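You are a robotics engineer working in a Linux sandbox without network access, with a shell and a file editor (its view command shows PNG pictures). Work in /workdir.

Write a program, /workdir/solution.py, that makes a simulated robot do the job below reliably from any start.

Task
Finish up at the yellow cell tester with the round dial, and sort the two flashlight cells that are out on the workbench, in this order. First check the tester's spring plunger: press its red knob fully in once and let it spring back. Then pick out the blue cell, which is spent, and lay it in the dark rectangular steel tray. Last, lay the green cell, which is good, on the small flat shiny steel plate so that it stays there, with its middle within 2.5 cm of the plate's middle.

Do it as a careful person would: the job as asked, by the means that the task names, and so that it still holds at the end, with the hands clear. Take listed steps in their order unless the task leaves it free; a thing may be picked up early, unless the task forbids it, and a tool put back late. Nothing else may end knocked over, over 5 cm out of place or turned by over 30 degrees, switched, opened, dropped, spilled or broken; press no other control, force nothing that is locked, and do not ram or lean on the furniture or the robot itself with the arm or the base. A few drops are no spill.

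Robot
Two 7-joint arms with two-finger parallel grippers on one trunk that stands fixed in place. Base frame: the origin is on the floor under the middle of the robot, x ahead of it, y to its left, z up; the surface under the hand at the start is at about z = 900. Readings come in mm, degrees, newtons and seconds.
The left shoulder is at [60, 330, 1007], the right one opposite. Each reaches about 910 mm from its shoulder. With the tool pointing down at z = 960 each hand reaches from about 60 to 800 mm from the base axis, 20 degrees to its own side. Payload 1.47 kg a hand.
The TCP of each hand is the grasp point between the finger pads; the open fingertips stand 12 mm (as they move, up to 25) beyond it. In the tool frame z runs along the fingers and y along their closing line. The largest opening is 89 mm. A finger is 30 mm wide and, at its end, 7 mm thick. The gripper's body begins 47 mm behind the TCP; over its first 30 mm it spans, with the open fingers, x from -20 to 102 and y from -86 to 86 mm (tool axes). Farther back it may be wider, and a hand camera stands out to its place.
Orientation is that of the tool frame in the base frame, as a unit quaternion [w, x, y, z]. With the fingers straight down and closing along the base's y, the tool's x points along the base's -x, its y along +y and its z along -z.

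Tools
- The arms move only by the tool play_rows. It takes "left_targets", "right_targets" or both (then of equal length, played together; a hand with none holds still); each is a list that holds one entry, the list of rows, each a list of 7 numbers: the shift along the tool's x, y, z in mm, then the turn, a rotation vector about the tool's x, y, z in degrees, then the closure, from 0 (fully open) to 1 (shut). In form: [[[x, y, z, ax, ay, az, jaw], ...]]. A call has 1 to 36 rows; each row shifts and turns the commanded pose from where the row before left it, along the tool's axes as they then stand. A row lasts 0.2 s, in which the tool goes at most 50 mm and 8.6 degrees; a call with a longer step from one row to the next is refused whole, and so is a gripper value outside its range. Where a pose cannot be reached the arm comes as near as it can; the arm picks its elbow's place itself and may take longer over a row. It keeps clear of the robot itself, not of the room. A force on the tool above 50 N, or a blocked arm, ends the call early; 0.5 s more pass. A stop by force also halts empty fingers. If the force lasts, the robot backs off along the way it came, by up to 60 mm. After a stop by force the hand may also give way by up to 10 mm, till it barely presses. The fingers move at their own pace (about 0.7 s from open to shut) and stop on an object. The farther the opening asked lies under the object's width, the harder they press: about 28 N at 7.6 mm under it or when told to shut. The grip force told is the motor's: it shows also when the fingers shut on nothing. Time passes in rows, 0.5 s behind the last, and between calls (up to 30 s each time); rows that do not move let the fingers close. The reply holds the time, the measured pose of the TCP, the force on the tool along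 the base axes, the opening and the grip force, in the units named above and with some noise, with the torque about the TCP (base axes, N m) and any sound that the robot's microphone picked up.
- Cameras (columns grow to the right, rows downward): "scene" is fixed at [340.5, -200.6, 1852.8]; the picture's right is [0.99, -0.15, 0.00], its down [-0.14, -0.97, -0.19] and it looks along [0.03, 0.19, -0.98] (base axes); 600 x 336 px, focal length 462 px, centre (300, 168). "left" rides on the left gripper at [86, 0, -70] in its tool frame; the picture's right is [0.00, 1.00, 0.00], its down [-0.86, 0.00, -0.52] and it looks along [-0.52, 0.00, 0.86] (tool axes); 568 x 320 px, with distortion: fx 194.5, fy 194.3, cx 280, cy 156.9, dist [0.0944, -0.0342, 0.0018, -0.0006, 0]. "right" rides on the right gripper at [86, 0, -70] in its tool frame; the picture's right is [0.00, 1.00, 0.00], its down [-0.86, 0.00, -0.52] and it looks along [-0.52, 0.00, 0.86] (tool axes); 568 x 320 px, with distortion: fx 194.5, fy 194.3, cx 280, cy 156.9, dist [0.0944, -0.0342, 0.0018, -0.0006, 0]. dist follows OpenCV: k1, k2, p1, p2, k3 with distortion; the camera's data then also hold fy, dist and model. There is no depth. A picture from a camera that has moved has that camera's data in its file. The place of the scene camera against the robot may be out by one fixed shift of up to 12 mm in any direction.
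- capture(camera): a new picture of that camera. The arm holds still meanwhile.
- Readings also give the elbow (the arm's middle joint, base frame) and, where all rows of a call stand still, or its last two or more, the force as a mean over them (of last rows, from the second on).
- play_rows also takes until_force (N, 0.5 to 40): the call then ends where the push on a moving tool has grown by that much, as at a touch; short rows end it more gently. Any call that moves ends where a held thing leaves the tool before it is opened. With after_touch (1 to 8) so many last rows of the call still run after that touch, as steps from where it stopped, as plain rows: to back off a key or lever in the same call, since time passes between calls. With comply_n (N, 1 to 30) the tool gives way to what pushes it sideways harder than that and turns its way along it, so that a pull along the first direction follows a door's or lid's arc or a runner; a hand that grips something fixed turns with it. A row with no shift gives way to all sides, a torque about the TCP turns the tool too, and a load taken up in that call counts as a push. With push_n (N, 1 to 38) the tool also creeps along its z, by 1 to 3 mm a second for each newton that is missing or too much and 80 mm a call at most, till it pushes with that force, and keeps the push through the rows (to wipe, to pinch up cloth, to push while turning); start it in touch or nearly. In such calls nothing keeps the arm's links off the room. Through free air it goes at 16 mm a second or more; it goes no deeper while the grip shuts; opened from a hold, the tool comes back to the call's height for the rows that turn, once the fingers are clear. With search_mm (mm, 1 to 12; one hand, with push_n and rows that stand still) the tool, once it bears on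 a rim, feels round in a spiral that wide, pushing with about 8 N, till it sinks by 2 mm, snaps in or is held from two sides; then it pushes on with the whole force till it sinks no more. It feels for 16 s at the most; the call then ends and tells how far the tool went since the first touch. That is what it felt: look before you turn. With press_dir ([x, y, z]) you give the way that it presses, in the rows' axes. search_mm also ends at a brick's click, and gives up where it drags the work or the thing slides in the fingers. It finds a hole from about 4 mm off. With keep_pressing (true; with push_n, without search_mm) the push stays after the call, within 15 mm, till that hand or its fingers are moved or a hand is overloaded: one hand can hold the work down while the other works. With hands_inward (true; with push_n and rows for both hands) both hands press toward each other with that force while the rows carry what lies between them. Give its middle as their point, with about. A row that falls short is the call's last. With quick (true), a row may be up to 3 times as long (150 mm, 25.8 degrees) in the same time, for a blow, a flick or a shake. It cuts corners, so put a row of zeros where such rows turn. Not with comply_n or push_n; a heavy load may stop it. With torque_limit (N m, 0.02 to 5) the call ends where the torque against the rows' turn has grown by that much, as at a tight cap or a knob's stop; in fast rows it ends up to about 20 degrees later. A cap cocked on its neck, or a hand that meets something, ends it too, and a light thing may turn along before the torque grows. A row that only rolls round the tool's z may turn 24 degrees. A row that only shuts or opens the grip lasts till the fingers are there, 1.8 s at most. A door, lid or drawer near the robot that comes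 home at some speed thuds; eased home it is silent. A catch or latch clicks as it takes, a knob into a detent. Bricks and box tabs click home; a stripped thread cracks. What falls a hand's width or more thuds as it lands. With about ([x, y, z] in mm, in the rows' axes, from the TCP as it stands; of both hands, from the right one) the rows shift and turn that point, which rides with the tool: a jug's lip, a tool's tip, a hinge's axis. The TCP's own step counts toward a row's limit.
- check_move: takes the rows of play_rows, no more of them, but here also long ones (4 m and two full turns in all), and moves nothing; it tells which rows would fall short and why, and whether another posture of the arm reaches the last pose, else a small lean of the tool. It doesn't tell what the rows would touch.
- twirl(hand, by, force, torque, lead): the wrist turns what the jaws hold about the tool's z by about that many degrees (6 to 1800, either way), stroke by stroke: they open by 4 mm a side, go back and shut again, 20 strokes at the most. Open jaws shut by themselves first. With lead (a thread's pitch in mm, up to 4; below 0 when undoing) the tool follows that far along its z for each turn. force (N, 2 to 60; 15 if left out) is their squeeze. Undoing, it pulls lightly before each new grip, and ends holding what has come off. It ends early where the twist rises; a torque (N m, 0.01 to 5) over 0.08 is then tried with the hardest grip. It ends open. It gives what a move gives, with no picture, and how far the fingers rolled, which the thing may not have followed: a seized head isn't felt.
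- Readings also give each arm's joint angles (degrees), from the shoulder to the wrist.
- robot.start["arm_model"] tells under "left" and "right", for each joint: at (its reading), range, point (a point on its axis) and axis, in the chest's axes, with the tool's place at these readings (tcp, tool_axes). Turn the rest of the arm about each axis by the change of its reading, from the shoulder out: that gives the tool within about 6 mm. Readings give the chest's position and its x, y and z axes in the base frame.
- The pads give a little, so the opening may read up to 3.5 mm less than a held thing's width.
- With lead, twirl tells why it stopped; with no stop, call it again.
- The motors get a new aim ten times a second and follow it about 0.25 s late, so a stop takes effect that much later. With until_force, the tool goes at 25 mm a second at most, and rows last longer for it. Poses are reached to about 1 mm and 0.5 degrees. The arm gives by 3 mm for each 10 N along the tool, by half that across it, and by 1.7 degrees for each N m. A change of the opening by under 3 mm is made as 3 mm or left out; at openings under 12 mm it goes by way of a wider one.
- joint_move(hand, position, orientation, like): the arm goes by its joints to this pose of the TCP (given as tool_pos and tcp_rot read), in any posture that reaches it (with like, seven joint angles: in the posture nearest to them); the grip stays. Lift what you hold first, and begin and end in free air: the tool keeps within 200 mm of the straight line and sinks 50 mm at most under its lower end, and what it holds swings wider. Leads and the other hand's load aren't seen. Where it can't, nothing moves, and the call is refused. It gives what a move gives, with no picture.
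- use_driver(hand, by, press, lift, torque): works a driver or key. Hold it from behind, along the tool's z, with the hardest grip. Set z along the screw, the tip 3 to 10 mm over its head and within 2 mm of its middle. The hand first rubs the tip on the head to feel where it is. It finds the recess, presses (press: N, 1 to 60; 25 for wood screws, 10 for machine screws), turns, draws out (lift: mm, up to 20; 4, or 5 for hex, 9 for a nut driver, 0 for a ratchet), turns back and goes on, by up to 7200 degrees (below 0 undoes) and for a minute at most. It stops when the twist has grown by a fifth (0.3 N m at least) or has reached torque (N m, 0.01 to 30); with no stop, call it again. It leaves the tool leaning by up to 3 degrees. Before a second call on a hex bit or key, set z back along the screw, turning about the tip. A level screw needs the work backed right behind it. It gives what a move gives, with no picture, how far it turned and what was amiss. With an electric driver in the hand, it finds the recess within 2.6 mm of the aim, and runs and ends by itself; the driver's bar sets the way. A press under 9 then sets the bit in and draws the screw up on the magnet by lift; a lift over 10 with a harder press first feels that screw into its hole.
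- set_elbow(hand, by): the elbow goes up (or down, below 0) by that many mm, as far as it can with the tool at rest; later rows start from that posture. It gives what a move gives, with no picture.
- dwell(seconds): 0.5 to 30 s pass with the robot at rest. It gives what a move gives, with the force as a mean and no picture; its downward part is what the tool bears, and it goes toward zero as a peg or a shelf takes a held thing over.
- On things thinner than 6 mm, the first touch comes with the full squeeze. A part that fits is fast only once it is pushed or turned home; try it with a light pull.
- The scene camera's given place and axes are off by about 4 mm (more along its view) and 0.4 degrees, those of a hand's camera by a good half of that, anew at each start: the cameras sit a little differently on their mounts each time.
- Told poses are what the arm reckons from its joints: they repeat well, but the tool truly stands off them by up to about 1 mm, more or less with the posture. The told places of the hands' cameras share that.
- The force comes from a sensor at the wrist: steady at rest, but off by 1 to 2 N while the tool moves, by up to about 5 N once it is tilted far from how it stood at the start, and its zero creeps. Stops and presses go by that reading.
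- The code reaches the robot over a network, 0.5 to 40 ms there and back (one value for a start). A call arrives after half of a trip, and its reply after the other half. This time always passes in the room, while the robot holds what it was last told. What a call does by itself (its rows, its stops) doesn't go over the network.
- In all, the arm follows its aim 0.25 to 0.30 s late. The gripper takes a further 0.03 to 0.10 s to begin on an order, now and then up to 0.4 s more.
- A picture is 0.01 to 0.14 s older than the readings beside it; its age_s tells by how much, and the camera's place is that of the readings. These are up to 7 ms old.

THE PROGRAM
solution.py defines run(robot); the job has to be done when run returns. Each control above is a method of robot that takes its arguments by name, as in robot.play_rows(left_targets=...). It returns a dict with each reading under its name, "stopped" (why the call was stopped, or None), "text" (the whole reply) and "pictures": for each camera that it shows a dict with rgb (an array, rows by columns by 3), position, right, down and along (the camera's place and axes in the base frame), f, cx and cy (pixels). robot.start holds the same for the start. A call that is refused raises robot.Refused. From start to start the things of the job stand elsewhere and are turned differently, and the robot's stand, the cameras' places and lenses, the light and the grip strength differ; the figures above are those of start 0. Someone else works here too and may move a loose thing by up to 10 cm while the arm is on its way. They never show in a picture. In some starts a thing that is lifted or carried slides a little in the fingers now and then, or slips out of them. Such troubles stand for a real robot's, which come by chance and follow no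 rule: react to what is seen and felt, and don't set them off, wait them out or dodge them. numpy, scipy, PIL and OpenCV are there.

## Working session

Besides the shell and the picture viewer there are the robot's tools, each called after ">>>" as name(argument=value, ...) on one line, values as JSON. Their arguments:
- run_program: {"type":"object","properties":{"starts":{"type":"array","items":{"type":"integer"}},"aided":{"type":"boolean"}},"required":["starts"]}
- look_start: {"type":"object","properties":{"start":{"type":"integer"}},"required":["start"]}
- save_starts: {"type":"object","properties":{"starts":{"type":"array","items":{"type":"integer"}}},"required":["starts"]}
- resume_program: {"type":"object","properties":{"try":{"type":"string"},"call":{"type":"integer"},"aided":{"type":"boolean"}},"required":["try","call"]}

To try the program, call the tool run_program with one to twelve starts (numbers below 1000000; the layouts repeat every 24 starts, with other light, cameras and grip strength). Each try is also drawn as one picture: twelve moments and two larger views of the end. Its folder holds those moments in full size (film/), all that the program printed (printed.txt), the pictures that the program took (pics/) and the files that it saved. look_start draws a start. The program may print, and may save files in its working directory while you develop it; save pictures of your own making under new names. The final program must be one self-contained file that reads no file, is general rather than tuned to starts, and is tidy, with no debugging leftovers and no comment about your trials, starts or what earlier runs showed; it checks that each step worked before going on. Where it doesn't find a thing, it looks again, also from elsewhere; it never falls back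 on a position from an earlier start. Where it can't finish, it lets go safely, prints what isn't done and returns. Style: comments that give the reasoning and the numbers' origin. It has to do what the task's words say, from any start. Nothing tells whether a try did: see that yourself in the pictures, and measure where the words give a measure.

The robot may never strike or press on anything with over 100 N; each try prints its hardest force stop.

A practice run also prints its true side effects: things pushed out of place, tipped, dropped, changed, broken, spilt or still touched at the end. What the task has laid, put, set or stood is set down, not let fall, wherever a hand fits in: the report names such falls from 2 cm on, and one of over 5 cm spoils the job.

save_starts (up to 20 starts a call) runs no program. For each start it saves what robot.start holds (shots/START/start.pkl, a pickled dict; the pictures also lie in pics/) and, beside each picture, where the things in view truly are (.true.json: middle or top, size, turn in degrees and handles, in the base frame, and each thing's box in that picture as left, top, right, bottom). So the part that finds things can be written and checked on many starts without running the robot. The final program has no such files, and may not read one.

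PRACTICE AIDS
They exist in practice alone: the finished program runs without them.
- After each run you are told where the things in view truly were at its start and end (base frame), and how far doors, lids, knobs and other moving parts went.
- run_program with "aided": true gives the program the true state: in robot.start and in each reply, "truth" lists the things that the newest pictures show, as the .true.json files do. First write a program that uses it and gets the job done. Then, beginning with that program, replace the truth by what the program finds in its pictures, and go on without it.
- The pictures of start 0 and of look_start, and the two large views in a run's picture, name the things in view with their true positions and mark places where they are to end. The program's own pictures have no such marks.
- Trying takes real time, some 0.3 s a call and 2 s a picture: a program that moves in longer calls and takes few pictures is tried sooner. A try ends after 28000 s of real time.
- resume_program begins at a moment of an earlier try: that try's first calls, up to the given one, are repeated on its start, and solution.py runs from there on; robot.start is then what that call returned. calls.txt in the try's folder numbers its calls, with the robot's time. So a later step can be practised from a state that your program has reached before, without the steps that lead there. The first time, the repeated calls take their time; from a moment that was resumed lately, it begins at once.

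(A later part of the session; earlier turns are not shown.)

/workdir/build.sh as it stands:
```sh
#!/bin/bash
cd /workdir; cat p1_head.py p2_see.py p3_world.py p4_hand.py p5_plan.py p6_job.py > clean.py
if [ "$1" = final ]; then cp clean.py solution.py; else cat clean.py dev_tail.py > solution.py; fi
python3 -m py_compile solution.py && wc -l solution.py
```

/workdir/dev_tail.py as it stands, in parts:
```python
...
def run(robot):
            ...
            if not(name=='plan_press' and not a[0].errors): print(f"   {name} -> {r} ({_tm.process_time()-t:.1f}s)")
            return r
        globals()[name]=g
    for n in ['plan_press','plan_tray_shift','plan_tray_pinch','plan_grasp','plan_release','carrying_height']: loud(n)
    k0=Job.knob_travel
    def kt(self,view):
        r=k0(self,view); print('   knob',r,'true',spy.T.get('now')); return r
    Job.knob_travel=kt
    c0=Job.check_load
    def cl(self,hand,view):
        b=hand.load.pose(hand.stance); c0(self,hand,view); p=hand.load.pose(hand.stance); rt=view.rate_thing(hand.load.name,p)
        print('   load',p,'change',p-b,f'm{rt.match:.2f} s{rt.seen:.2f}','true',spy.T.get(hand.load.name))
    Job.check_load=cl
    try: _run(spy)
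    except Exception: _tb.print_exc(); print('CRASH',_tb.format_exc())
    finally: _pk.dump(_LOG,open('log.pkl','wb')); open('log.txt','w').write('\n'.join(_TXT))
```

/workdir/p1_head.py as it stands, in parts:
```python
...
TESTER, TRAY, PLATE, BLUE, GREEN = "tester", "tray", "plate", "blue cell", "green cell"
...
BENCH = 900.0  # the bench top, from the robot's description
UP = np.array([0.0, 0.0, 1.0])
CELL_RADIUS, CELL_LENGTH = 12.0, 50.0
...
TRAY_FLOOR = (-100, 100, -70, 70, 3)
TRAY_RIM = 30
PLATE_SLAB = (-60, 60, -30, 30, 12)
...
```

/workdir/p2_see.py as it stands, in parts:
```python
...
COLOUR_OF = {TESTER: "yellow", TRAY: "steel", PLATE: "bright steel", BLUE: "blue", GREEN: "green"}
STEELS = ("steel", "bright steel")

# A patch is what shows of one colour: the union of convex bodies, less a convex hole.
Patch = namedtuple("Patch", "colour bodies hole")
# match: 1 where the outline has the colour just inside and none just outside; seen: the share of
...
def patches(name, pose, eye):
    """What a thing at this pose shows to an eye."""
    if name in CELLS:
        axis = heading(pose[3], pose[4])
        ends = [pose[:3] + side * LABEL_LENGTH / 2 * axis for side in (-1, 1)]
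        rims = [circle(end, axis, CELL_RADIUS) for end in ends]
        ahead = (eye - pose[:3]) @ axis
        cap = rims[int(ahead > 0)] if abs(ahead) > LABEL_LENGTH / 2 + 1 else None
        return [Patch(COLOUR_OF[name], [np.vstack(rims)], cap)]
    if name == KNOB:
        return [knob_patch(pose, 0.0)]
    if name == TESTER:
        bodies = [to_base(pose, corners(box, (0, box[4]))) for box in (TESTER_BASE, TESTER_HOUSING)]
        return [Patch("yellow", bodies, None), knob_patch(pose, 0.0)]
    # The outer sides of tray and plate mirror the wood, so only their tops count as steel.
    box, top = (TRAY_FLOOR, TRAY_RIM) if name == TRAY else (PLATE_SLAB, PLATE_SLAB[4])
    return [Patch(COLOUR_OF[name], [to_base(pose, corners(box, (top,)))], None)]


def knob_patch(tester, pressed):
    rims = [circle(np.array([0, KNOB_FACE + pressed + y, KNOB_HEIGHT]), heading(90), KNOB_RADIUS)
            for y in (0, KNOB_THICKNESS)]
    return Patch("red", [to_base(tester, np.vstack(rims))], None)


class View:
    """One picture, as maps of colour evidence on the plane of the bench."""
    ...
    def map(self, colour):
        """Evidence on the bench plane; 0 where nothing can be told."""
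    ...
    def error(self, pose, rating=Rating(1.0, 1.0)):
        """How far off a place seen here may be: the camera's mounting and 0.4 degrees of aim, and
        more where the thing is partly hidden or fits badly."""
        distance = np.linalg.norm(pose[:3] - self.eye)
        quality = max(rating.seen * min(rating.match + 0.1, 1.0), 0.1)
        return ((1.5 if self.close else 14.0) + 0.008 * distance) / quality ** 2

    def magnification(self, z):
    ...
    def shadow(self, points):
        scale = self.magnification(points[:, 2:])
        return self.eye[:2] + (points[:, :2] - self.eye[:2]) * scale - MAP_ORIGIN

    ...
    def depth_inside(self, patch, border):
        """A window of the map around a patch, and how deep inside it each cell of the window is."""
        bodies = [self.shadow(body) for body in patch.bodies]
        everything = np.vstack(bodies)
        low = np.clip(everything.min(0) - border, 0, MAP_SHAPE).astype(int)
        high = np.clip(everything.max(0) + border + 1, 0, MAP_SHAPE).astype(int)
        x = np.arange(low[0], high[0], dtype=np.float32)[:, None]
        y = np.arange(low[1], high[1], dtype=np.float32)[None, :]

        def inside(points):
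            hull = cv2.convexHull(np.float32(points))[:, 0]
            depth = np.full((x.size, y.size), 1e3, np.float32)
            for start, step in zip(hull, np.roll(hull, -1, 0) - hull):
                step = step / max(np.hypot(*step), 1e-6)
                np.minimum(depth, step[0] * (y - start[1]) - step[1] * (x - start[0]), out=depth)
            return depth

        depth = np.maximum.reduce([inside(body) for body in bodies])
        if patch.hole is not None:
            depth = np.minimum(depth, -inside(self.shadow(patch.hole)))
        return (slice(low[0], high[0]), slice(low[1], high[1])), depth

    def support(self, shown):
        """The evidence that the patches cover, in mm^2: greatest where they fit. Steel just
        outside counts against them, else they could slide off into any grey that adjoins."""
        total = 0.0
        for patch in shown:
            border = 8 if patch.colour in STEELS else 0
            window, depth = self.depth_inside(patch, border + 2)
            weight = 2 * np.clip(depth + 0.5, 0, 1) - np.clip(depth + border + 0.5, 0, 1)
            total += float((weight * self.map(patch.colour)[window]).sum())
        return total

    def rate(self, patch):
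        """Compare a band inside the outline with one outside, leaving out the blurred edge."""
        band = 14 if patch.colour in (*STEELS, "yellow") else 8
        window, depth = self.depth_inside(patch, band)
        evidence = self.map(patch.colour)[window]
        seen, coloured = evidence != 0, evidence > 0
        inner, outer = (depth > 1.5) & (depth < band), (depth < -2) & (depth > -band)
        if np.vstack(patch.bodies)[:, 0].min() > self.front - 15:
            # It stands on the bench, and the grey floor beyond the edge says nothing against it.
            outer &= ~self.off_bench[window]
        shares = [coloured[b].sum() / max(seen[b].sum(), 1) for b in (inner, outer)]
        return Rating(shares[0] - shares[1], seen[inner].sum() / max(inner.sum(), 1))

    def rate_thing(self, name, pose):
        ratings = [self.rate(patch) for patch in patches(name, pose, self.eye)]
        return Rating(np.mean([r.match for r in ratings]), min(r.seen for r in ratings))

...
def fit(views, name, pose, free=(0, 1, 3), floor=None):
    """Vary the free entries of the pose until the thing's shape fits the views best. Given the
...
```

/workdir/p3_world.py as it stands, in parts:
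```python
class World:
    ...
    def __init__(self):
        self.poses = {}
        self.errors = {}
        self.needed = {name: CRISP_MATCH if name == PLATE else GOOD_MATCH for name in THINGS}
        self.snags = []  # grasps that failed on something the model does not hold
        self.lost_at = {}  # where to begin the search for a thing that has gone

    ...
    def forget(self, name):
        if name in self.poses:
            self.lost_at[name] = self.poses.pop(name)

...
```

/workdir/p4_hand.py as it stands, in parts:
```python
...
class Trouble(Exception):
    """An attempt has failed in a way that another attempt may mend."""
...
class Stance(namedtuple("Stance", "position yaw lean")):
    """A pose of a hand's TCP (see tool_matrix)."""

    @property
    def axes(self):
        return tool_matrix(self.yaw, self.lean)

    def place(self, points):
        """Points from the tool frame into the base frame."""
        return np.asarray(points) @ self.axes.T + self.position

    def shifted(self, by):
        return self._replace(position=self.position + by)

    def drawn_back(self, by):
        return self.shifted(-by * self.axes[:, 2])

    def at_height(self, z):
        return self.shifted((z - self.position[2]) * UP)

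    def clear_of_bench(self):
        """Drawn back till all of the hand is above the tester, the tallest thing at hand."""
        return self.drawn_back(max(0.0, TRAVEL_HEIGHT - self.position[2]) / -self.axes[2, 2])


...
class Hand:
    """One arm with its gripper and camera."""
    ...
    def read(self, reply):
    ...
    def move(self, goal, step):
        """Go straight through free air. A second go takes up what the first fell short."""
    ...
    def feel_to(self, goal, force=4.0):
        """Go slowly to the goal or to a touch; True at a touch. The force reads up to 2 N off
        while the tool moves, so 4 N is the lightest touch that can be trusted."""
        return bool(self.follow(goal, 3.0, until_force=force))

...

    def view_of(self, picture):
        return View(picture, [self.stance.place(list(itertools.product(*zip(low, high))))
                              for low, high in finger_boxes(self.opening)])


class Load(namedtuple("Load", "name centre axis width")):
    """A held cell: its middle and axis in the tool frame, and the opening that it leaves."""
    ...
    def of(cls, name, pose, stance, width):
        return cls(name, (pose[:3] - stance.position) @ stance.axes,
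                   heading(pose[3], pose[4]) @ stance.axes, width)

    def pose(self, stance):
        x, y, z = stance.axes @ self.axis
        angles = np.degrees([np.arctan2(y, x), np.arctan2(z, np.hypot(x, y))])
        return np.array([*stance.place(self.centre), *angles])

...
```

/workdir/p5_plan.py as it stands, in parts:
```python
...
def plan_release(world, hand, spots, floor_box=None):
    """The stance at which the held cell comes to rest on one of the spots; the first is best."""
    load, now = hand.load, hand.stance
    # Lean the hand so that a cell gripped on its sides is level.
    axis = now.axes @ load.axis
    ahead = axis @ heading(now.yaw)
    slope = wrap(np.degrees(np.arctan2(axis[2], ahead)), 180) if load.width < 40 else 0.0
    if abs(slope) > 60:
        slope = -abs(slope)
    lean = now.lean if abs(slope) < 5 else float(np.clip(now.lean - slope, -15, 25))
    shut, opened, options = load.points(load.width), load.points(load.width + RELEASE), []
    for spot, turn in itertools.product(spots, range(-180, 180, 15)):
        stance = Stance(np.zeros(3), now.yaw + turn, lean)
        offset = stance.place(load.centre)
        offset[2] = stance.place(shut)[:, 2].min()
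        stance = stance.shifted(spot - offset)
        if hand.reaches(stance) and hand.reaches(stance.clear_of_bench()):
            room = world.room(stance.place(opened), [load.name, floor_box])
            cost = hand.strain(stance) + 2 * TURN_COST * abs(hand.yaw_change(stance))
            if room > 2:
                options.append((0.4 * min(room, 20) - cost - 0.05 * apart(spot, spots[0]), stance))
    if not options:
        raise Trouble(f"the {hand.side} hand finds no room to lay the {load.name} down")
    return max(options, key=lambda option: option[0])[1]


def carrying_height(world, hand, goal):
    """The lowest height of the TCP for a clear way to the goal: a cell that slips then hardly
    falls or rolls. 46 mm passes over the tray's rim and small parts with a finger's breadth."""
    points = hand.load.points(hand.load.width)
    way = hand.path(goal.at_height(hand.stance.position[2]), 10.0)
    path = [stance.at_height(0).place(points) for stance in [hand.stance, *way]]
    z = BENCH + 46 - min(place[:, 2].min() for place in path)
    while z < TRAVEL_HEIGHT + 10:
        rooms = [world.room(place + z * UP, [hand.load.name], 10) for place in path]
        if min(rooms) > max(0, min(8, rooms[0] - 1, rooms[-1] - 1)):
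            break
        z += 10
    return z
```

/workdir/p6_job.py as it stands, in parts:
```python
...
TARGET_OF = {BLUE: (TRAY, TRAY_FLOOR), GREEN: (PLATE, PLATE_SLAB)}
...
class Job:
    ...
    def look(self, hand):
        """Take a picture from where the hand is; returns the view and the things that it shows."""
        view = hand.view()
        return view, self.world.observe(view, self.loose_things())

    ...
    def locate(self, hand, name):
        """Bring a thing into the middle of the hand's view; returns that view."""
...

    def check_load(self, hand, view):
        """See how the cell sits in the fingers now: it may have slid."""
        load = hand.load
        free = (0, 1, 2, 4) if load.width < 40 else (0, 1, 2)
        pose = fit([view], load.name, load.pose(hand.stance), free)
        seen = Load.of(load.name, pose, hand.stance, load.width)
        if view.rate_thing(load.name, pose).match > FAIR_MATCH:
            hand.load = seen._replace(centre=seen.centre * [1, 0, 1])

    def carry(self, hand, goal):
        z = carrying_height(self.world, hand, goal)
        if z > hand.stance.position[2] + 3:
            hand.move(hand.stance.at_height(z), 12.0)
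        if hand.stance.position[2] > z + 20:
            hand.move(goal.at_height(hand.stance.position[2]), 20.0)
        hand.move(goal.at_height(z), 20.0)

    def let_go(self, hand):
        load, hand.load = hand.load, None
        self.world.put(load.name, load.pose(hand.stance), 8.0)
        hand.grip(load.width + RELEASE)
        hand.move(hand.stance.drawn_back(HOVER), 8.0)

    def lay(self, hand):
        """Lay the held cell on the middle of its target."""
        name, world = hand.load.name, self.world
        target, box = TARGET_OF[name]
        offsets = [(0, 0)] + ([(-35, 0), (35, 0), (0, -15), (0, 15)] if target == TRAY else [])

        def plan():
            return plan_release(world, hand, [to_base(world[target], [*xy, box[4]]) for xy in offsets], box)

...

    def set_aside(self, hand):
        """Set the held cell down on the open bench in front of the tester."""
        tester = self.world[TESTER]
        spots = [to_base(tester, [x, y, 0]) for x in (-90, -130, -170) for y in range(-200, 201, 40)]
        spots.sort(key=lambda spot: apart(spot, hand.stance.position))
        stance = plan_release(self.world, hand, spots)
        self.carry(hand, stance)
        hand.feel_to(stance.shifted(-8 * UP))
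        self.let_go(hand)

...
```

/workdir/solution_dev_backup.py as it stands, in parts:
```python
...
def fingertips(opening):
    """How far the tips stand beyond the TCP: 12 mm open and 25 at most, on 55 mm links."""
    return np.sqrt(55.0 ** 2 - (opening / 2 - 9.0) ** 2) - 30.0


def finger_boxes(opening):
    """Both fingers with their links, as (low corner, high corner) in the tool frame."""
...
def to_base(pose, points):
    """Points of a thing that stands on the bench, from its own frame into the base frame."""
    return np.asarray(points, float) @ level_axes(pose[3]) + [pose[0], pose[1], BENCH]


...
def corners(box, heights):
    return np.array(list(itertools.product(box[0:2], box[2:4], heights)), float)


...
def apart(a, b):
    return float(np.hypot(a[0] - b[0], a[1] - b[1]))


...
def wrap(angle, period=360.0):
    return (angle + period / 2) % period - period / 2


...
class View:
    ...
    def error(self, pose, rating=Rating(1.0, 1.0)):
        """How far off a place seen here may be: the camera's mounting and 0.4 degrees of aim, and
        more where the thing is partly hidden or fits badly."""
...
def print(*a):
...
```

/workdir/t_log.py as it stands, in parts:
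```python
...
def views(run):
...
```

```bash
cd /workdir && python3 - <<'E'
import re
def sub(f,a,b):
    s=open(f).read(); assert s.count(a)==1,(f,a,s.count(a)); open(f,'w').write(s.replace(a,b))
f='p2_see.py'
sub(f,'''# A patch is what shows of one colour: the union of convex bodies, less a convex hole.
Patch = namedtuple("Patch", "colour bodies hole")''','''# A patch is what shows of one colour: the union of convex bodies, less a convex hole. What shows
# of its flanks, a further body, may have any colour.
Patch = namedtuple("Patch", "colour bodies hole flanks", defaults=(None, None))''')
sub(f,'''[Patch(COLOUR_OF[name], [np.vstack(rims)], cap)]''','''[Patch(COLOUR_OF[name], [np.vstack(rims)], hole=cap)]''')
sub(f,'''Patch("yellow", bodies, None)''','''Patch("yellow", bodies)''')
sub(f,'''    # The outer sides of tray and plate mirror the wood, so only their tops count as steel.
    box, top = (TRAY_FLOOR, TRAY_RIM) if name == TRAY else (PLATE_SLAB, PLATE_SLAB[4])
    return [Patch(COLOUR_OF[name], [to_base(pose, corners(box, (top,)))], None)]''','''    # The outer sides of tray and plate mirror what is before them, so only their tops count as steel.
    box, top = (TRAY_FLOOR, TRAY_RIM) if name == TRAY else (PLATE_SLAB, PLATE_SLAB[4])
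    face, whole = (to_base(pose, corners(box, heights)) for heights in ((top,), (0, top)))
    return [Patch(COLOUR_OF[name], [face], flanks=whole)]''')
sub(f,'''[to_base(tester, np.vstack(rims))], None)''','''[to_base(tester, np.vstack(rims))])''')
sub(f,'''        """A window of the map around a patch, and how deep inside it each cell of the window is."""
        bodies = [self.shadow(body) for body in patch.bodies]
        everything = np.vstack(bodies)
''','''        """A window of the map around a patch, and how deep each cell of the window is inside the
        patch: without its flanks, and with them."""
        bodies = [self.shadow(body) for body in patch.bodies]
        everything = np.vstack(bodies) if patch.flanks is None else self.shadow(patch.flanks)
''')
sub(f,'''        return (slice(low[0], high[0]), slice(low[1], high[1])), depth
''','''        window = slice(low[0], high[0]), slice(low[1], high[1])
        return window, depth, depth if patch.flanks is None else inside(everything)
''')
sub(f,'''            window, depth = self.depth_inside(patch, border + 2)
            weight = 2 * np.clip(depth + 0.5, 0, 1) - np.clip(depth + border + 0.5, 0, 1)
''','''            window, depth, whole = self.depth_inside(patch, border + 2)
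            weight = np.clip(depth + 0.5, 0, 1)
            weight -= np.clip(whole + border + 0.5, 0, 1) - np.clip(whole + 0.5, 0, 1)
''')
sub(f,'''        window, depth = self.depth_inside(patch, band)
''','''        window, depth, whole = self.depth_inside(patch, band)
''')
sub(f,'''(depth < -2) & (depth > -band)
        if np.vstack(patch.bodies)[:, 0].min() > self.front - 15:
''','''(whole < -2) & (whole > -band)
        if patch.colour in STEELS and np.vstack(patch.bodies)[:, 0].mean() > self.front + 20:
''')

f='p4_hand.py'
sub(f,'''    def view_of(self, picture):
        return View(picture, [self.stance.place(list(itertools.product(*zip(low, high))))
                              for low, high in finger_boxes(self.opening)])
''','''    def view_of(self, picture, stance=None):
        """Given a stance, the picture is read as if the hand stood there."""
        if stance:
            turn = stance.axes @ self.axes.T
            picture = {**picture, **{axis: turn @ picture[axis] for axis in ("right", "down", "along")},
                       "position": stance.position + turn @ (picture["position"] - self.stance.position)}
        return View(picture, [(stance or self.stance).place(list(itertools.product(*zip(low, high))))
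                              for low, high in finger_boxes(self.opening)])
''')
E
./build.sh; cat > t_load.py <<'E'
import glob,sys,pickle,time
from t_log import *
SHOW=Stance(np.array([500.,0,BENCH+40]),0.,-50.)
def swung(load,angle):
    pivot=np.array([0,0,fingertips(load.width)-3]); R=Rotation.from_euler('y',angle,degrees=True)
    return load._replace(centre=pivot+R.apply(load.centre-pivot),axis=R.apply(load.axis))
for run in sys.argv[1:]:
  k=0
  for L in pickle.load(open(run+'/log.pkl','rb')):
    if not L['load']: continue
    k+=1
    if k>5: break
    load=Load(*L['load']); st=Stance(*L['stance'])
    if load.name not in L['T']: continue
    h=Hand.__new__(Hand); h.stance=st; h.axes=st.axes; h.opening=L['opening']
    v=h.view_of(L['pic'],SHOW)
    t=L['T'][load.name].copy(); t[4]*=-1
    tl=Load.of(load.name,t,st,load.width)
    def d(l): return f"({l.centre[0]:.0f},{l.centre[2]:.0f},{wrap(np.degrees(np.arctan2(l.axis[2],l.axis[0])),180)*(l.width<40):.0f})"
    out=f"{run[5:]} #{L['n']} {load.name[0]}{load.width:.0f} true{d(tl)} m{v.rate_thing(load.name,tl.pose(SHOW)).match:.2f} bel{d(load)} m{v.rate_thing(load.name,load.pose(SHOW)).match:.2f} |"
    side=load.width<40
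    for a in ((0,-45,45,-90,90) if side else (0,)):
        p=fit([v],load.name,swung(load,a).pose(SHOW),(0,2,4) if side else (0,2))
        r=v.rate_thing(load.name,p)
        out+=f" {d(Load.of(load.name,p,SHOW,load.width))}{r.match:.2f}"
    print(out)
E
python3 t_load.py runs/012_start{2,3,4,7,11} runs/011_start{6,9}
```

```text
1449 solution.py
012_start2 #35 b24 true(-16,25,-18) m0.87 bel(-15,25,-20) m0.95 | (-15,25,-22)0.95 (-16,10,5)0.42 (-9,34,-53)-0.27 (-11,-3,-54)0.68 (-10,21,-22)0.96
012_start2 #38 b24 true(-16,25,-19) m0.74 bel(-17,27,-21) m0.73 | (10,3,-24)0.85 (6,-20,21)0.93 (-15,30,-50)-0.57 (6,-22,27)0.90 (8,5,-23)0.84
012_start2 #68 g50 true(2,12,-0) m1.00 bel(1,13,0) m0.97 | (5,10,0)1.00
012_start2 #71 g50 true(3,13,-0) m0.99 bel(2,13,0) m0.99 | (8,8,0)1.00
012_start3 #31 b24 true(-15,25,-19) m0.72 bel(-15,25,-20) m0.75 | (-16,25,-21)0.76 (-17,9,6)0.27 (-6,34,-53)-0.28 (-12,-3,-55)0.59 (-4,16,-23)0.76
012_start3 #34 b24 true(-15,26,-20) m0.69 bel(-17,26,-21) m0.75 | (12,1,-24)0.84 (-11,4,7)0.33 (-10,31,-52)-0.50 (-16,-9,47)0.09 (9,4,-24)0.82
012_start3 #56 g50 true(-1,12,0) m0.94 bel(-0,12,0) m0.94 | (5,7,0)1.00
012_start3 #59 g50 true(-1,12,-0) m0.87 bel(4,8,0) m0.98 | (9,4,0)0.99
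012_start4 #33 b24 true(-10,24,-17) m0.33 bel(-15,25,-20) m0.47 | (-17,23,-22)0.70 (-11,3,2)0.39 (-11,31,-52)-0.32 (-13,-5,-53)0.48 (-6,14,-24)0.71
012_start4 #36 b24 true(-10,24,-18) m0.20 bel(-19,24,-20) m0.64 | (-17,20,-22)0.73 (-14,4,6)0.49 (-13,35,-52)-0.31 (-14,-11,36)0.46 (-7,12,-23)0.75
012_start4 #40 b24 true(-10,24,20) m0.27 bel(15,-4,-24) m0.75 | (16,-3,-26)0.78 (10,-8,-44)-0.07 (-6,-11,-53)0.55 (6,44,-60)0.00 (-31,0,48)0.19
012_start4 #42 b24 true(-10,23,20) m0.28 bel(15,-4,-24) m0.77 | (15,-3,-26)0.79 (10,-8,-46)-0.07 (-8,-8,-54)0.59 (4,46,-60)0.00 (-31,0,49)0.21
012_start4 #45 b24 true(-9,23,-19) m0.25 bel(15,-4,-24) m0.72 | (16,-3,-27)0.76 (1,-19,-47)0.48 (-10,-10,-48)0.50 (7,44,-60)0.00 (-31,0,48)0.08
012_start7 #32 b24 true(-16,16,0) m0.53 bel(-19,16,0) m0.63 | (3,-6,3)0.88 (-7,-8,23)0.85 (6,-8,2)0.90 (1,-25,48)0.76 (-11,35,-51)-0.31
012_start7 #34 b24 true(-16,16,28) m0.19 bel(13,-22,14) m0.96 | (13,-21,14)0.96 (14,-30,32)0.93 (7,-28,42)0.93 (41,37,-73)0.00 (8,-30,47)0.86
012_start7 #37 b24 true(-17,16,27) m0.19 bel(13,-22,14) m0.96 | (13,-22,14)0.96 (13,-32,39)0.95 (-21,-18,-27)-0.98 (42,36,-73)0.00 (8,-30,45)0.93
012_start7 #41 b24 true(-16,16,28) m0.23 bel(14,-22,14) m0.96 | (14,-22,14)0.96 (12,-34,47)0.80 (4,-27,49)0.79 (43,36,-73)0.00 (5,-28,48)0.80
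012_start7 #44 b24 true(-16,16,27) m0.21 bel(13,-21,14) m0.98 | (13,-21,14)0.98 (12,-33,46)0.91 (7,-29,47)0.90 (43,36,-74)0.00 (8,-30,48)0.90
012_start11 #32 b24 true(-13,42,80) m0.14 bel(-19,16,-0) m-0.23 | (-26,7,-31)0.00 (-25,-16,13)0.00 (-18,31,-44)-0.15 (4,11,-56)0.55 (-14,33,-57)0.52
012_start11 #35 b24 true(-13,42,80) m0.27 bel(-19,16,-0) m-0.38 | (-24,10,-40)0.00 (13,33,-38)0.66 (-24,55,-79)0.77 (8,11,-69)0.63 (-11,38,-75)0.69
012_start11 #39 b24 true(-13,42,80) m0.27 bel(-19,16,-0) m-0.38 | (-26,7,-33)0.00 (19,25,-40)0.74 (-17,44,-74)0.77 (8,11,-68)0.69 (-13,39,-74)0.74
012_start11 #41 b24 true(-12,42,80) m0.01 bel(-19,16,-0) m-0.14 | (-26,7,-32)0.00 (-19,-8,-9)0.00 (-18,31,-45)-0.08 (11,8,-52)-0.09 (-8,40,-55)-0.04
012_start11 #43 b24 true(-12,42,40) m0.00 bel(-19,16,-0) m-0.02 | (-25,8,-36)0.00 (-19,-8,-9)0.99 (-18,31,-45)-0.01 (6,13,-52)-0.01 (-6,41,-55)0.00
011_start6 #35 b24 true(-10,23,-19) m0.32 bel(-15,25,-20) m0.51 | (-17,23,-22)0.70 (-19,6,8)0.34 (-18,24,-22)0.69 (-14,-6,-50)0.59 (-7,15,-24)0.70
011_start6 #38 b24 true(-10,23,-19) m0.27 bel(-23,28,-21) m0.69 | (11,-0,-25)0.84 (-12,-7,22)0.67 (-13,42,-54)-0.13 (-15,-14,45)0.49 (3,32,-56)-0.03
011_start6 #60 g50 true(-0,12,0) m0.99 bel(-0,12,0) m0.99 | (2,12,0)1.00
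011_start6 #63 g50 true(-1,12,0) m0.91 bel(4,10,0) m1.00 | (5,9,0)1.00
011_start9 #34 b24 true(-12,23,-20) m0.85 bel(-15,25,-20) m0.90 | (-15,25,-22)0.90 (-16,10,4)0.41 (-10,33,-52)-0.24 (-12,-4,-53)0.62 (-10,21,-23)0.90
011_start9 #37 b24 true(-12,24,-20) m0.62 bel(-17,26,-21) m0.74 | (3,9,-22)0.81 (-1,-11,19)0.80 (-11,35,-52)-0.34 (4,-9,6)0.78 (-5,15,-21)0.79
011_start9 #59 g50 true(-4,12,-0) m0.96 bel(-4,12,0) m0.93 | (2,6,0)1.00
011_start9 #62 g50 true(-4,12,0) m0.87 bel(0,8,0) m0.92 | (5,4,0)0.92
```

```bash
cd /workdir && python3 - <<'E'
def sub(f,a,b):
    s=open(f).read(); assert s.count(a)==1,(f,a,s.count(a)); open(f,'w').write(s.replace(a,b))
sub('p4_hand.py','''    def view_of(self, picture, stance=None):
        """Given a stance, the picture is read as if the hand stood there."""
        if stance:
            turn = stance.axes @ self.axes.T
            picture = {**picture, **{axis: turn @ picture[axis] for axis in ("right", "down", "along")},
                       "position": stance.position + turn @ (picture["position"] - self.stance.position)}
        return View(picture, [(stance or self.stance).place(list(itertools.product(*zip(low, high))))
''','''    def view_of(self, picture):
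        return View(picture, [self.stance.place(list(itertools.product(*zip(low, high))))
''')
E
./build.sh; nproc; cat > t_tgt.py <<'E'
import glob,sys
from t_log import *
from multiprocessing import Pool
def one(run):
  out=[];k=0
  for L,st,v in views(run):
    if st.position[2]>1060 and not L['load']: continue
    k+=1
    if k>16: break
    for name in (TRAY,PLATE):
        if name not in L['T']: continue
        t=L['T'][name].copy(); t[2]=930 if name==TRAY else 912; t[4]=0
        r=v.rate_thing(name,t)
        if r.seen<0.25: continue
        p=fit([v],name,t); r2=v.rate_thing(name,p)
        tgt=L['load'] and TARGET_OF[L['load'][0]][0]==name
        out.append((run[5:],L['n'],name,bool(tgt),st.position[2],v.eye[2],apart(t,st.position),r.match,r.seen,r2.match,apart(p,t),v.error(p,r2)))
  return out
if __name__=='__main__':
  R=sum(Pool(4).map(one,sorted(glob.glob('runs/01[12]_start*'))),[])
  print(len(R))
  for name in (TRAY,PLATE):
    for lo,hi in ((900,960),(960,1010),(1010,1300)):
      a=np.array([r[4:] for r in R if r[2]==name and r[3] and lo<r[4]<=hi])
      if len(a): print(name,lo,hi,len(a),'match min/med',a[:,5].min().round(2),np.median(a[:,5]).round(2),'err med/max',np.median(a[:,6]).round(1),a[:,6].max().round(1))
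  for r in R:
    if r[9]<0.6 or r[10]>9: print(*r[:4],' '.join(f'{x:.2f}' if abs(x)<3 else f'{x:.0f}' for x in r[4:]))
E
time python3 t_tgt.py
```

```text
1444 solution.py
2
118
tray 900 960 16 match min/med 0.42 0.88 err med/max 3.1 10.7
tray 960 1010 24 match min/med 0.58 0.92 err med/max 2.4 10.3
tray 1010 1300 15 match min/med 0.43 0.96 err med/max 4.9 33.5
plate 900 960 10 match min/med 0.8 0.92 err med/max 1.8 6.8
plate 960 1010 10 match min/med 0.97 1.0 err med/max 1.7 2.9
011_start13 38 tray True 934 971 30 0.82 0.54 0.69 10 12
011_start22 86 tray False 973 1058 153 1.00 0.45 0.63 39 22
012_start10 37 plate False 975 1012 370 0.71 1.00 0.98 21 5
012_start10 45 plate False 992 1026 379 0.70 0.29 0.89 25 42
012_start10 48 tray True 933 967 29 0.66 0.62 0.77 11 7
012_start10 57 tray True 975 1005 4 0.57 0.90 0.74 10 4
012_start10 57 plate False 975 1005 353 0.69 1.00 0.97 20 5
012_start10 59 plate False 976 1006 372 0.67 1.00 0.93 23 5
012_start11 51 tray True 1130 1201 26 0.91 0.81 0.43 33 14
012_start2 35 plate False 976 1014 381 0.96 0.41 0.76 15 23
012_start3 34 plate False 934 970 196 0.23 0.42 0.33 60 30
012_start4 36 tray True 934 972 26 0.28 0.55 0.42 6 33
012_start4 45 tray True 974 1004 21 0.61 0.77 0.58 1.70 9
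012_start4 50 tray True 934 973 34 0.43 0.53 0.59 5 21
real	0m14.366s
user	0m25.615s
sys	0m1.322s
```

```bash
cd /workdir && python3 t_ev.py runs/012_start4 steel 33 36 45
```

```text
(no output)
```

View /workdir/v/a.png

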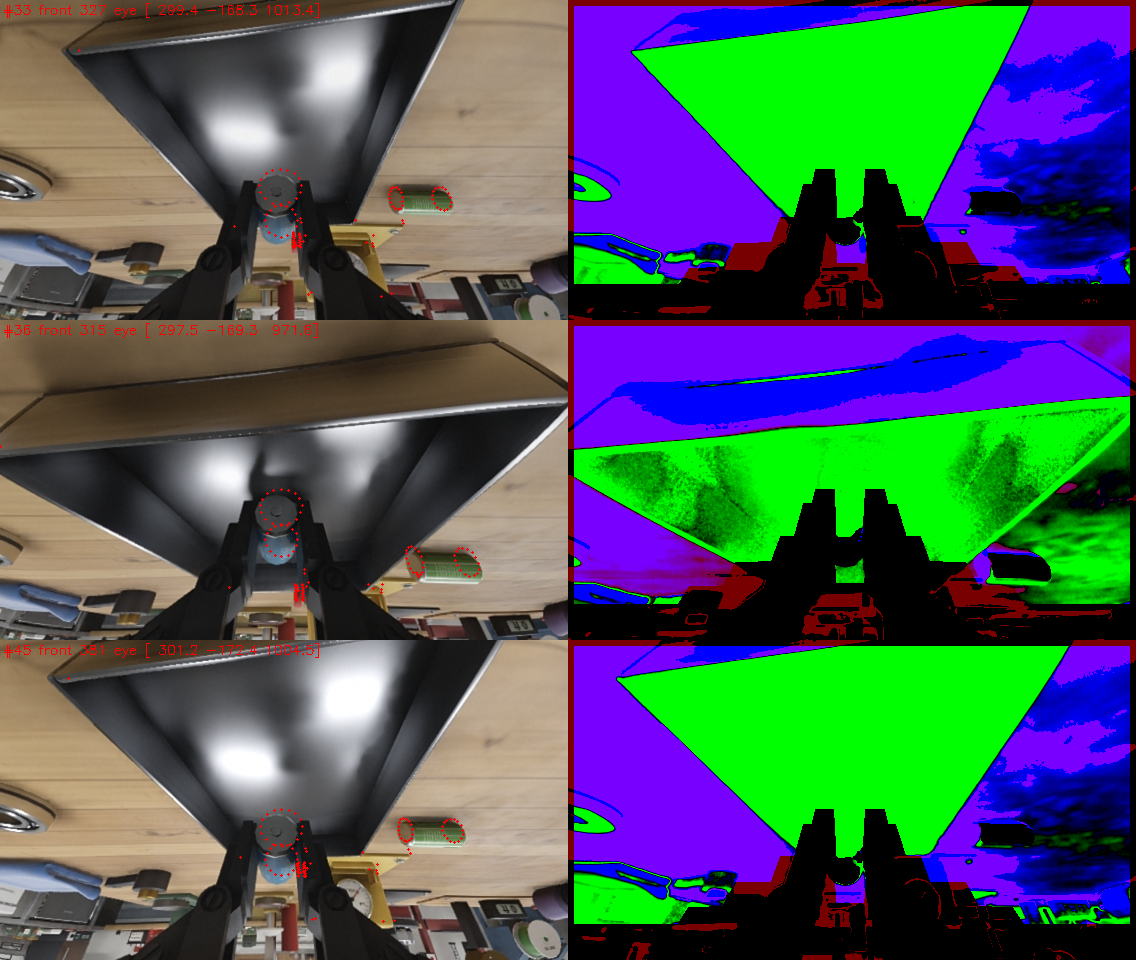

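```bash
cd /workdir && python3 - <<'E'
def sub(f,a,b):
    s=open(f).read(); assert s.count(a)==1,(f,a,s.count(a)); open(f,'w').write(s.replace(a,b))
def cut(f,a,b,new):
    s=open(f).read(); i=s.index(a); j=s.index(b,i); open(f,'w').write(s[:i]+new+s[j:])
f='p2_see.py'
sub(f,'''            weight -= np.clip(whole + border + 0.5, 0, 1) - np.clip(whole + 0.5, 0, 1)
''','''            if border:
                weight -= np.clip(whole + border + 0.5, 0, 1) - np.clip(whole + 0.5, 0, 1)
                weight[self.off_bench[window]] = 0  # the floor is as grey as steel
''')
f='p6_job.py'
cut(f,'    def check_load(','    def carry(','')
cut(f,'    def lay(self','    def set_aside','''    def is_still_there(self, hand, target):
        """Look whether the target is where it was, to the 15 mm that a low view can tell."""
        before = self.world[target]
        if target not in self.look(hand)[1]:
            self.world.forget(target)
            return False
        return apart(self.world[target], before) < 15

    def lay(self, hand):
        """Lay the held cell on the middle of its target."""
        name, world = hand.load.name, self.world
        target, box = TARGET_OF[name]
        offsets = [(0, 0)] + ([(-35, 0), (35, 0), (0, -15), (0, 15)] if target == TRAY else [])
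        for go in range(5):
            # Should the target never be made out from low down, go by the sight from above alone.
            from_above = go >= 2
            if target not in world or from_above:
                self.locate(hand, target)
            aimed_at = world[target]
            stance = plan_release(world, hand, [to_base(aimed_at, [*xy, box[4]]) for xy in offsets], box)
            self.carry(hand, stance)
            if not (from_above or self.is_still_there(hand, target)):
                continue
            stance = stance.shifted(world[target][:3] - aimed_at[:3])
            # Were the plate gone, the bench would come 12 mm later: so feel for 8 mm more at most.
            touched = hand.feel_to(stance.shifted(-8 * UP))
            early = hand.stance.position[2] - stance.position[2]
            if not touched:
                world.forget(target)
            elif early > hand.load.sag:
                world.snags.append(stance)
            # An early touch is a cell that has sagged, or else the rim of a tray that was moved.
            # The plate is too small to take on trust at all.
            elif from_above or (target == TRAY and early < 12) or self.is_still_there(hand, target):
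                self.let_go(hand)
                self.laid.add(name)
                return
            hand.move(hand.stance.shifted(25 * UP), 8.0)
        raise Trouble(f"the {name} could not be set down on the {target}")

''')
f='p4_hand.py'
sub(f,'''    def pose(self, stance):
        x, y, z''','''    @property
    def by_sides(self):
        return self.width < (2 * CELL_RADIUS + CELL_LENGTH) / 2

    @property
    def sag(self):
        """How much lower it can come and still be held. A cell that is gripped on its sides can
        swing down and hang by its end; one gripped on its ends can only slide."""
        return CELL_LENGTH - 5 if self.by_sides else 2 * CELL_RADIUS - 5

    def pose(self, stance):
        x, y, z''')
f='p5_plan.py'
sub(f,'''180) if load.width < 40 else 0.0''','''180) if load.by_sides else 0.0''')
sub(f,'''            if room > 2:
                options.append((0.4''','''            cost += sum(5.0 for snag in world.snags if abs(wrap(snag.yaw - stance.yaw)) < 40
                        and apart(snag.position, stance.position) < 25)
            if room > 2:
                options.append((0.4''')
sub(f,'''    falls or rolls. 46 mm passes over the tray's rim and small parts with a finger's breadth."""''','''    falls or rolls. Even one that sags has to pass over the tray's rim, or it pushes the tray along."""''')
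sub(f,'''    z = BENCH + 46 - min(''','''    z = BENCH + TRAY_RIM + hand.load.sag - min(''')
sub('p3_world.py','''# grasps that failed on something the model does not hold''','''# stances that were barred by something the model does not hold''')
cut('dev_tail.py','    c0=Job.check_load','    try: _run','')
E
./build.sh; python3 t_tgt.py; (python3 t_see.py 0 20 >/dev/null & python3 t_see.py 20 40 >/dev/null; wait); python3 t_res.py | tail -30
```

```text
1448 solution.py
118
tray 900 960 16 match min/med 0.42 0.88 err med/max 3.2 17.4
tray 960 1010 24 match min/med 0.61 0.93 err med/max 2.1 12.0
tray 1010 1300 15 match min/med 0.65 0.96 err med/max 2.9 5.9
plate 900 960 10 match min/med 0.8 0.92 err med/max 1.9 8.2
plate 960 1010 10 match min/med 0.97 1.0 err med/max 1.8 7.7
012_start10 37 plate False 975 1012 370 0.71 1.00 0.98 21 5
012_start10 45 plate False 992 1026 379 0.70 0.29 0.89 25 42
012_start10 48 tray True 933 967 29 0.66 0.62 0.61 17 9
012_start10 57 plate False 975 1005 353 0.69 1.00 0.97 20 5
012_start10 59 tray True 976 1006 36 0.64 0.86 0.73 12 5
012_start10 59 plate False 976 1006 372 0.67 1.00 0.93 23 5
012_start2 35 plate False 976 1014 381 0.96 0.41 0.76 15 23
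012_start3 34 plate False 934 970 196 0.23 0.42 0.33 60 30
012_start4 36 tray True 934 972 26 0.28 0.55 0.42 6 33
012_start4 50 tray True 934 973 34 0.43 0.53 0.59 5 21
tester scene 40 40 mean [ 0.    0.39 -0.07] sd [7.7  5.61 0.42] max [14.91 11.06  1.27] match [0.81 0.85 0.9 ]
    false: []
tester hand 112 27 mean [ 1.87  0.65 -0.95] sd [3.03 2.85 1.15] max [7.1  6.46 3.33] match [0.51 0.62 0.79]
    false: [(19, 'r', 34, 24, 0.25, 0.62)]
tray scene 38 38 mean [ 0.33 -0.55 -0.1 ] sd [7.79 6.   0.51] max [16.41 11.11  0.97] match [0.58 0.76 0.95]
    false: [(31, 's', -37, 332, 0.63, 1.0), (5, 's', -95, 362, 0.62, 1.0), (22, 's', -187, 809, 0.57, 1.0), (34, 's', 419, -567, 0.56, 1.0)]
tray hand 83 66 mean [-0.66  0.16 -0.34] sd [2.03 2.24 0.45] max [4.99 6.18 1.68] match [0.85 0.91 0.97]
    false: [(37, 'r', 215, -493, 0.71, 0.97), (32, 'r', 122, -513, 0.7, 0.9), (34, 'r', 380, -564, 0.7, 0.98), (18, 'r', 223, -503, 0.69, 1.0)]
plate scene 36 36 mean [-0.69 -0.02  0.31] sd [7.51 5.37 0.68] max [14.77 10.43  2.97] match [0.56 0.77 1.  ]
    false: [(25, 's', 283, 258, 0.73, 1.0), (35, 's', 214, 158, 0.72, 1.0), (19, 's', 89, -169, 0.71, 1.0), (5, 's', 63, 225, 0.7, 1.0)]
plate hand 78 75 mean [-0.17 -0.56  0.21] sd [2.36 3.08 0.46] max [ 5.94 10.29  1.16] match [0.98 1.   1.  ]
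    false: [(15, 'l', 35, -313, 0.8, 1.0), (35, 'l', 211, 158, 0.77, 0.7), (7, 'r', 186, -798, 0.76, 1.0), (22, 'l', 173, 420, 0.75, 0.64)]
blue cell scene 40 40 mean [0.17 0.39 0.3 ] sd [7.77 5.71 1.07] max [15.57 11.14  2.67] match [0.74 0.81 0.92]
    false: []
blue cell hand 74 58 mean [1.58 0.08 0.25] sd [3.44 2.56 5.04] max [10.35  9.79 33.29] match [0.84 0.94 0.98]
    false: []
green cell scene 40 40 mean [-0.18  0.63 -0.47] sd [7.81 5.68 2.23] max [14.69 10.71 12.07] match [0.77 0.99 1.  ]
    false: []
green cell hand 79 77 mean [-0.2  -0.53 -0.35] sd [2.45 2.65 1.21] max [5.41 8.97 4.69] match [0.83 0.98 1.  ]
    false: [(7, 'l', 386, -461, 0.3, 1.0), (26, 'l', 280, -565, 0.24, 1.0), (39, 'l', 305, -602, 0.19, 1.0)]
```

```bash
cd /workdir && python3 - <<'E'
def sub(f,a,b):
    s=open(f).read(); assert s.count(a)==1,(f,a,s.count(a)); open(f,'w').write(s.replace(a,b))
f='p2_see.py'
sub(f,'''np.vstack(patch.bodies)[:, 0].mean() > self.front + 20:''','''np.vstack(patch.bodies)[:, 0].min() > self.front - 20:''')
sub(f,'''        more where the thing is partly hidden or fits badly."""
        distance = np.linalg.norm(pose[:3] - self.eye)
        quality = max(rating.seen * min(rating.match + 0.1, 1.0), 0.1)
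        return ((1.5 if self.close else 14.0) + 0.008 * distance) / quality ** 2
''','''        more where the thing is partly hidden, fits badly or is seen at under 30 degrees."""
        distance = np.linalg.norm(pose[:3] - self.eye)
        grazing = max(0.5 * distance / max(self.eye[2] - pose[2], 1.0), 1.0)
        quality = max(rating.seen * min(rating.match + 0.1, 1.0), 0.1)
        return ((1.5 if self.close else 14.0) + 0.008 * distance) * grazing / quality ** 2
''')
E
./build.sh; (python3 t_see.py 0 20 >/dev/null & python3 t_see.py 20 40 >/dev/null; wait); python3 t_res.py | grep -A1 -E "^(tray|plate)"; cat t_res.py | head -20
```

```text
1449 solution.py
tray scene 38 38 mean [ 0.33 -0.55 -0.1 ] sd [7.79 6.   0.51] max [16.41 11.11  0.97] match [0.58 0.66 0.93]
    false: [(22, 's', -187, 809, 0.57, 1.0), (34, 's', 419, -567, 0.56, 1.0), (24, 's', 26, 397, 0.44, 0.98), (13, 's', -149, 716, 0.41, 0.93)]
tray hand 83 66 mean [-0.66  0.16 -0.34] sd [2.03 2.24 0.45] max [4.99 6.18 1.68] match [0.72 0.78 0.95]
    false: [(37, 'r', 215, -493, 0.71, 0.97), (32, 'r', 122, -513, 0.7, 0.9), (34, 'r', 380, -564, 0.7, 0.98), (18, 'r', 223, -503, 0.69, 1.0)]
plate scene 36 36 mean [-0.69 -0.02  0.31] sd [7.51 5.37 0.68] max [14.77 10.43  2.97] match [0.56 0.77 1.  ]
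    false: [(25, 's', 283, 258, 0.73, 1.0), (35, 's', 214, 158, 0.72, 1.0), (19, 's', 89, -169, 0.71, 1.0), (5, 's', 63, 225, 0.7, 1.0)]
plate hand 78 75 mean [-0.17 -0.56  0.21] sd [2.36 3.08 0.46] max [ 5.94 10.29  1.16] match [0.98 1.   1.  ]
    false: [(15, 'l', 35, -313, 0.8, 1.0), (35, 'l', 211, 158, 0.77, 0.7), (7, 'r', 186, -798, 0.76, 1.0), (22, 'l', 173, 420, 0.75, 0.64)]
import pickle,numpy as np
np.set_printoptions(precision=2,suppress=True,linewidth=200)
res=pickle.load(open('res0.pkl','rb'))+pickle.load(open('res20.pkl','rb'))
for n in ["tester","tray","plate","blue cell","green cell"]:
  for sc in (True,False):
    R=[r for r in res if r[2]==n and (r[1]=='scene')==sc]
    ok=[r for r in R if np.hypot(r[3],r[4])<35]; bad=[r for r in R if np.hypot(r[3],r[4])>=35]
    g=np.array([r[3:] for r in ok if r[7]>0.75 and r[6]>0.5])
    print(n,'scene' if sc else 'hand',len(ok),len(g),'mean',g[:,:3].mean(0),'sd',g[:,:3].std(0),'max',abs(g[:,:3]).max(0),'match',np.percentile(g[:,3],[0,10,50]))
    print('    false:',[(r[0],r[1][0],round(r[3]),round(r[4]),round(float(r[6]),2),round(float(r[7]),2)) for r in sorted(bad,key=lambda r:-r[6]) if r[7]>0.6][:4])
```

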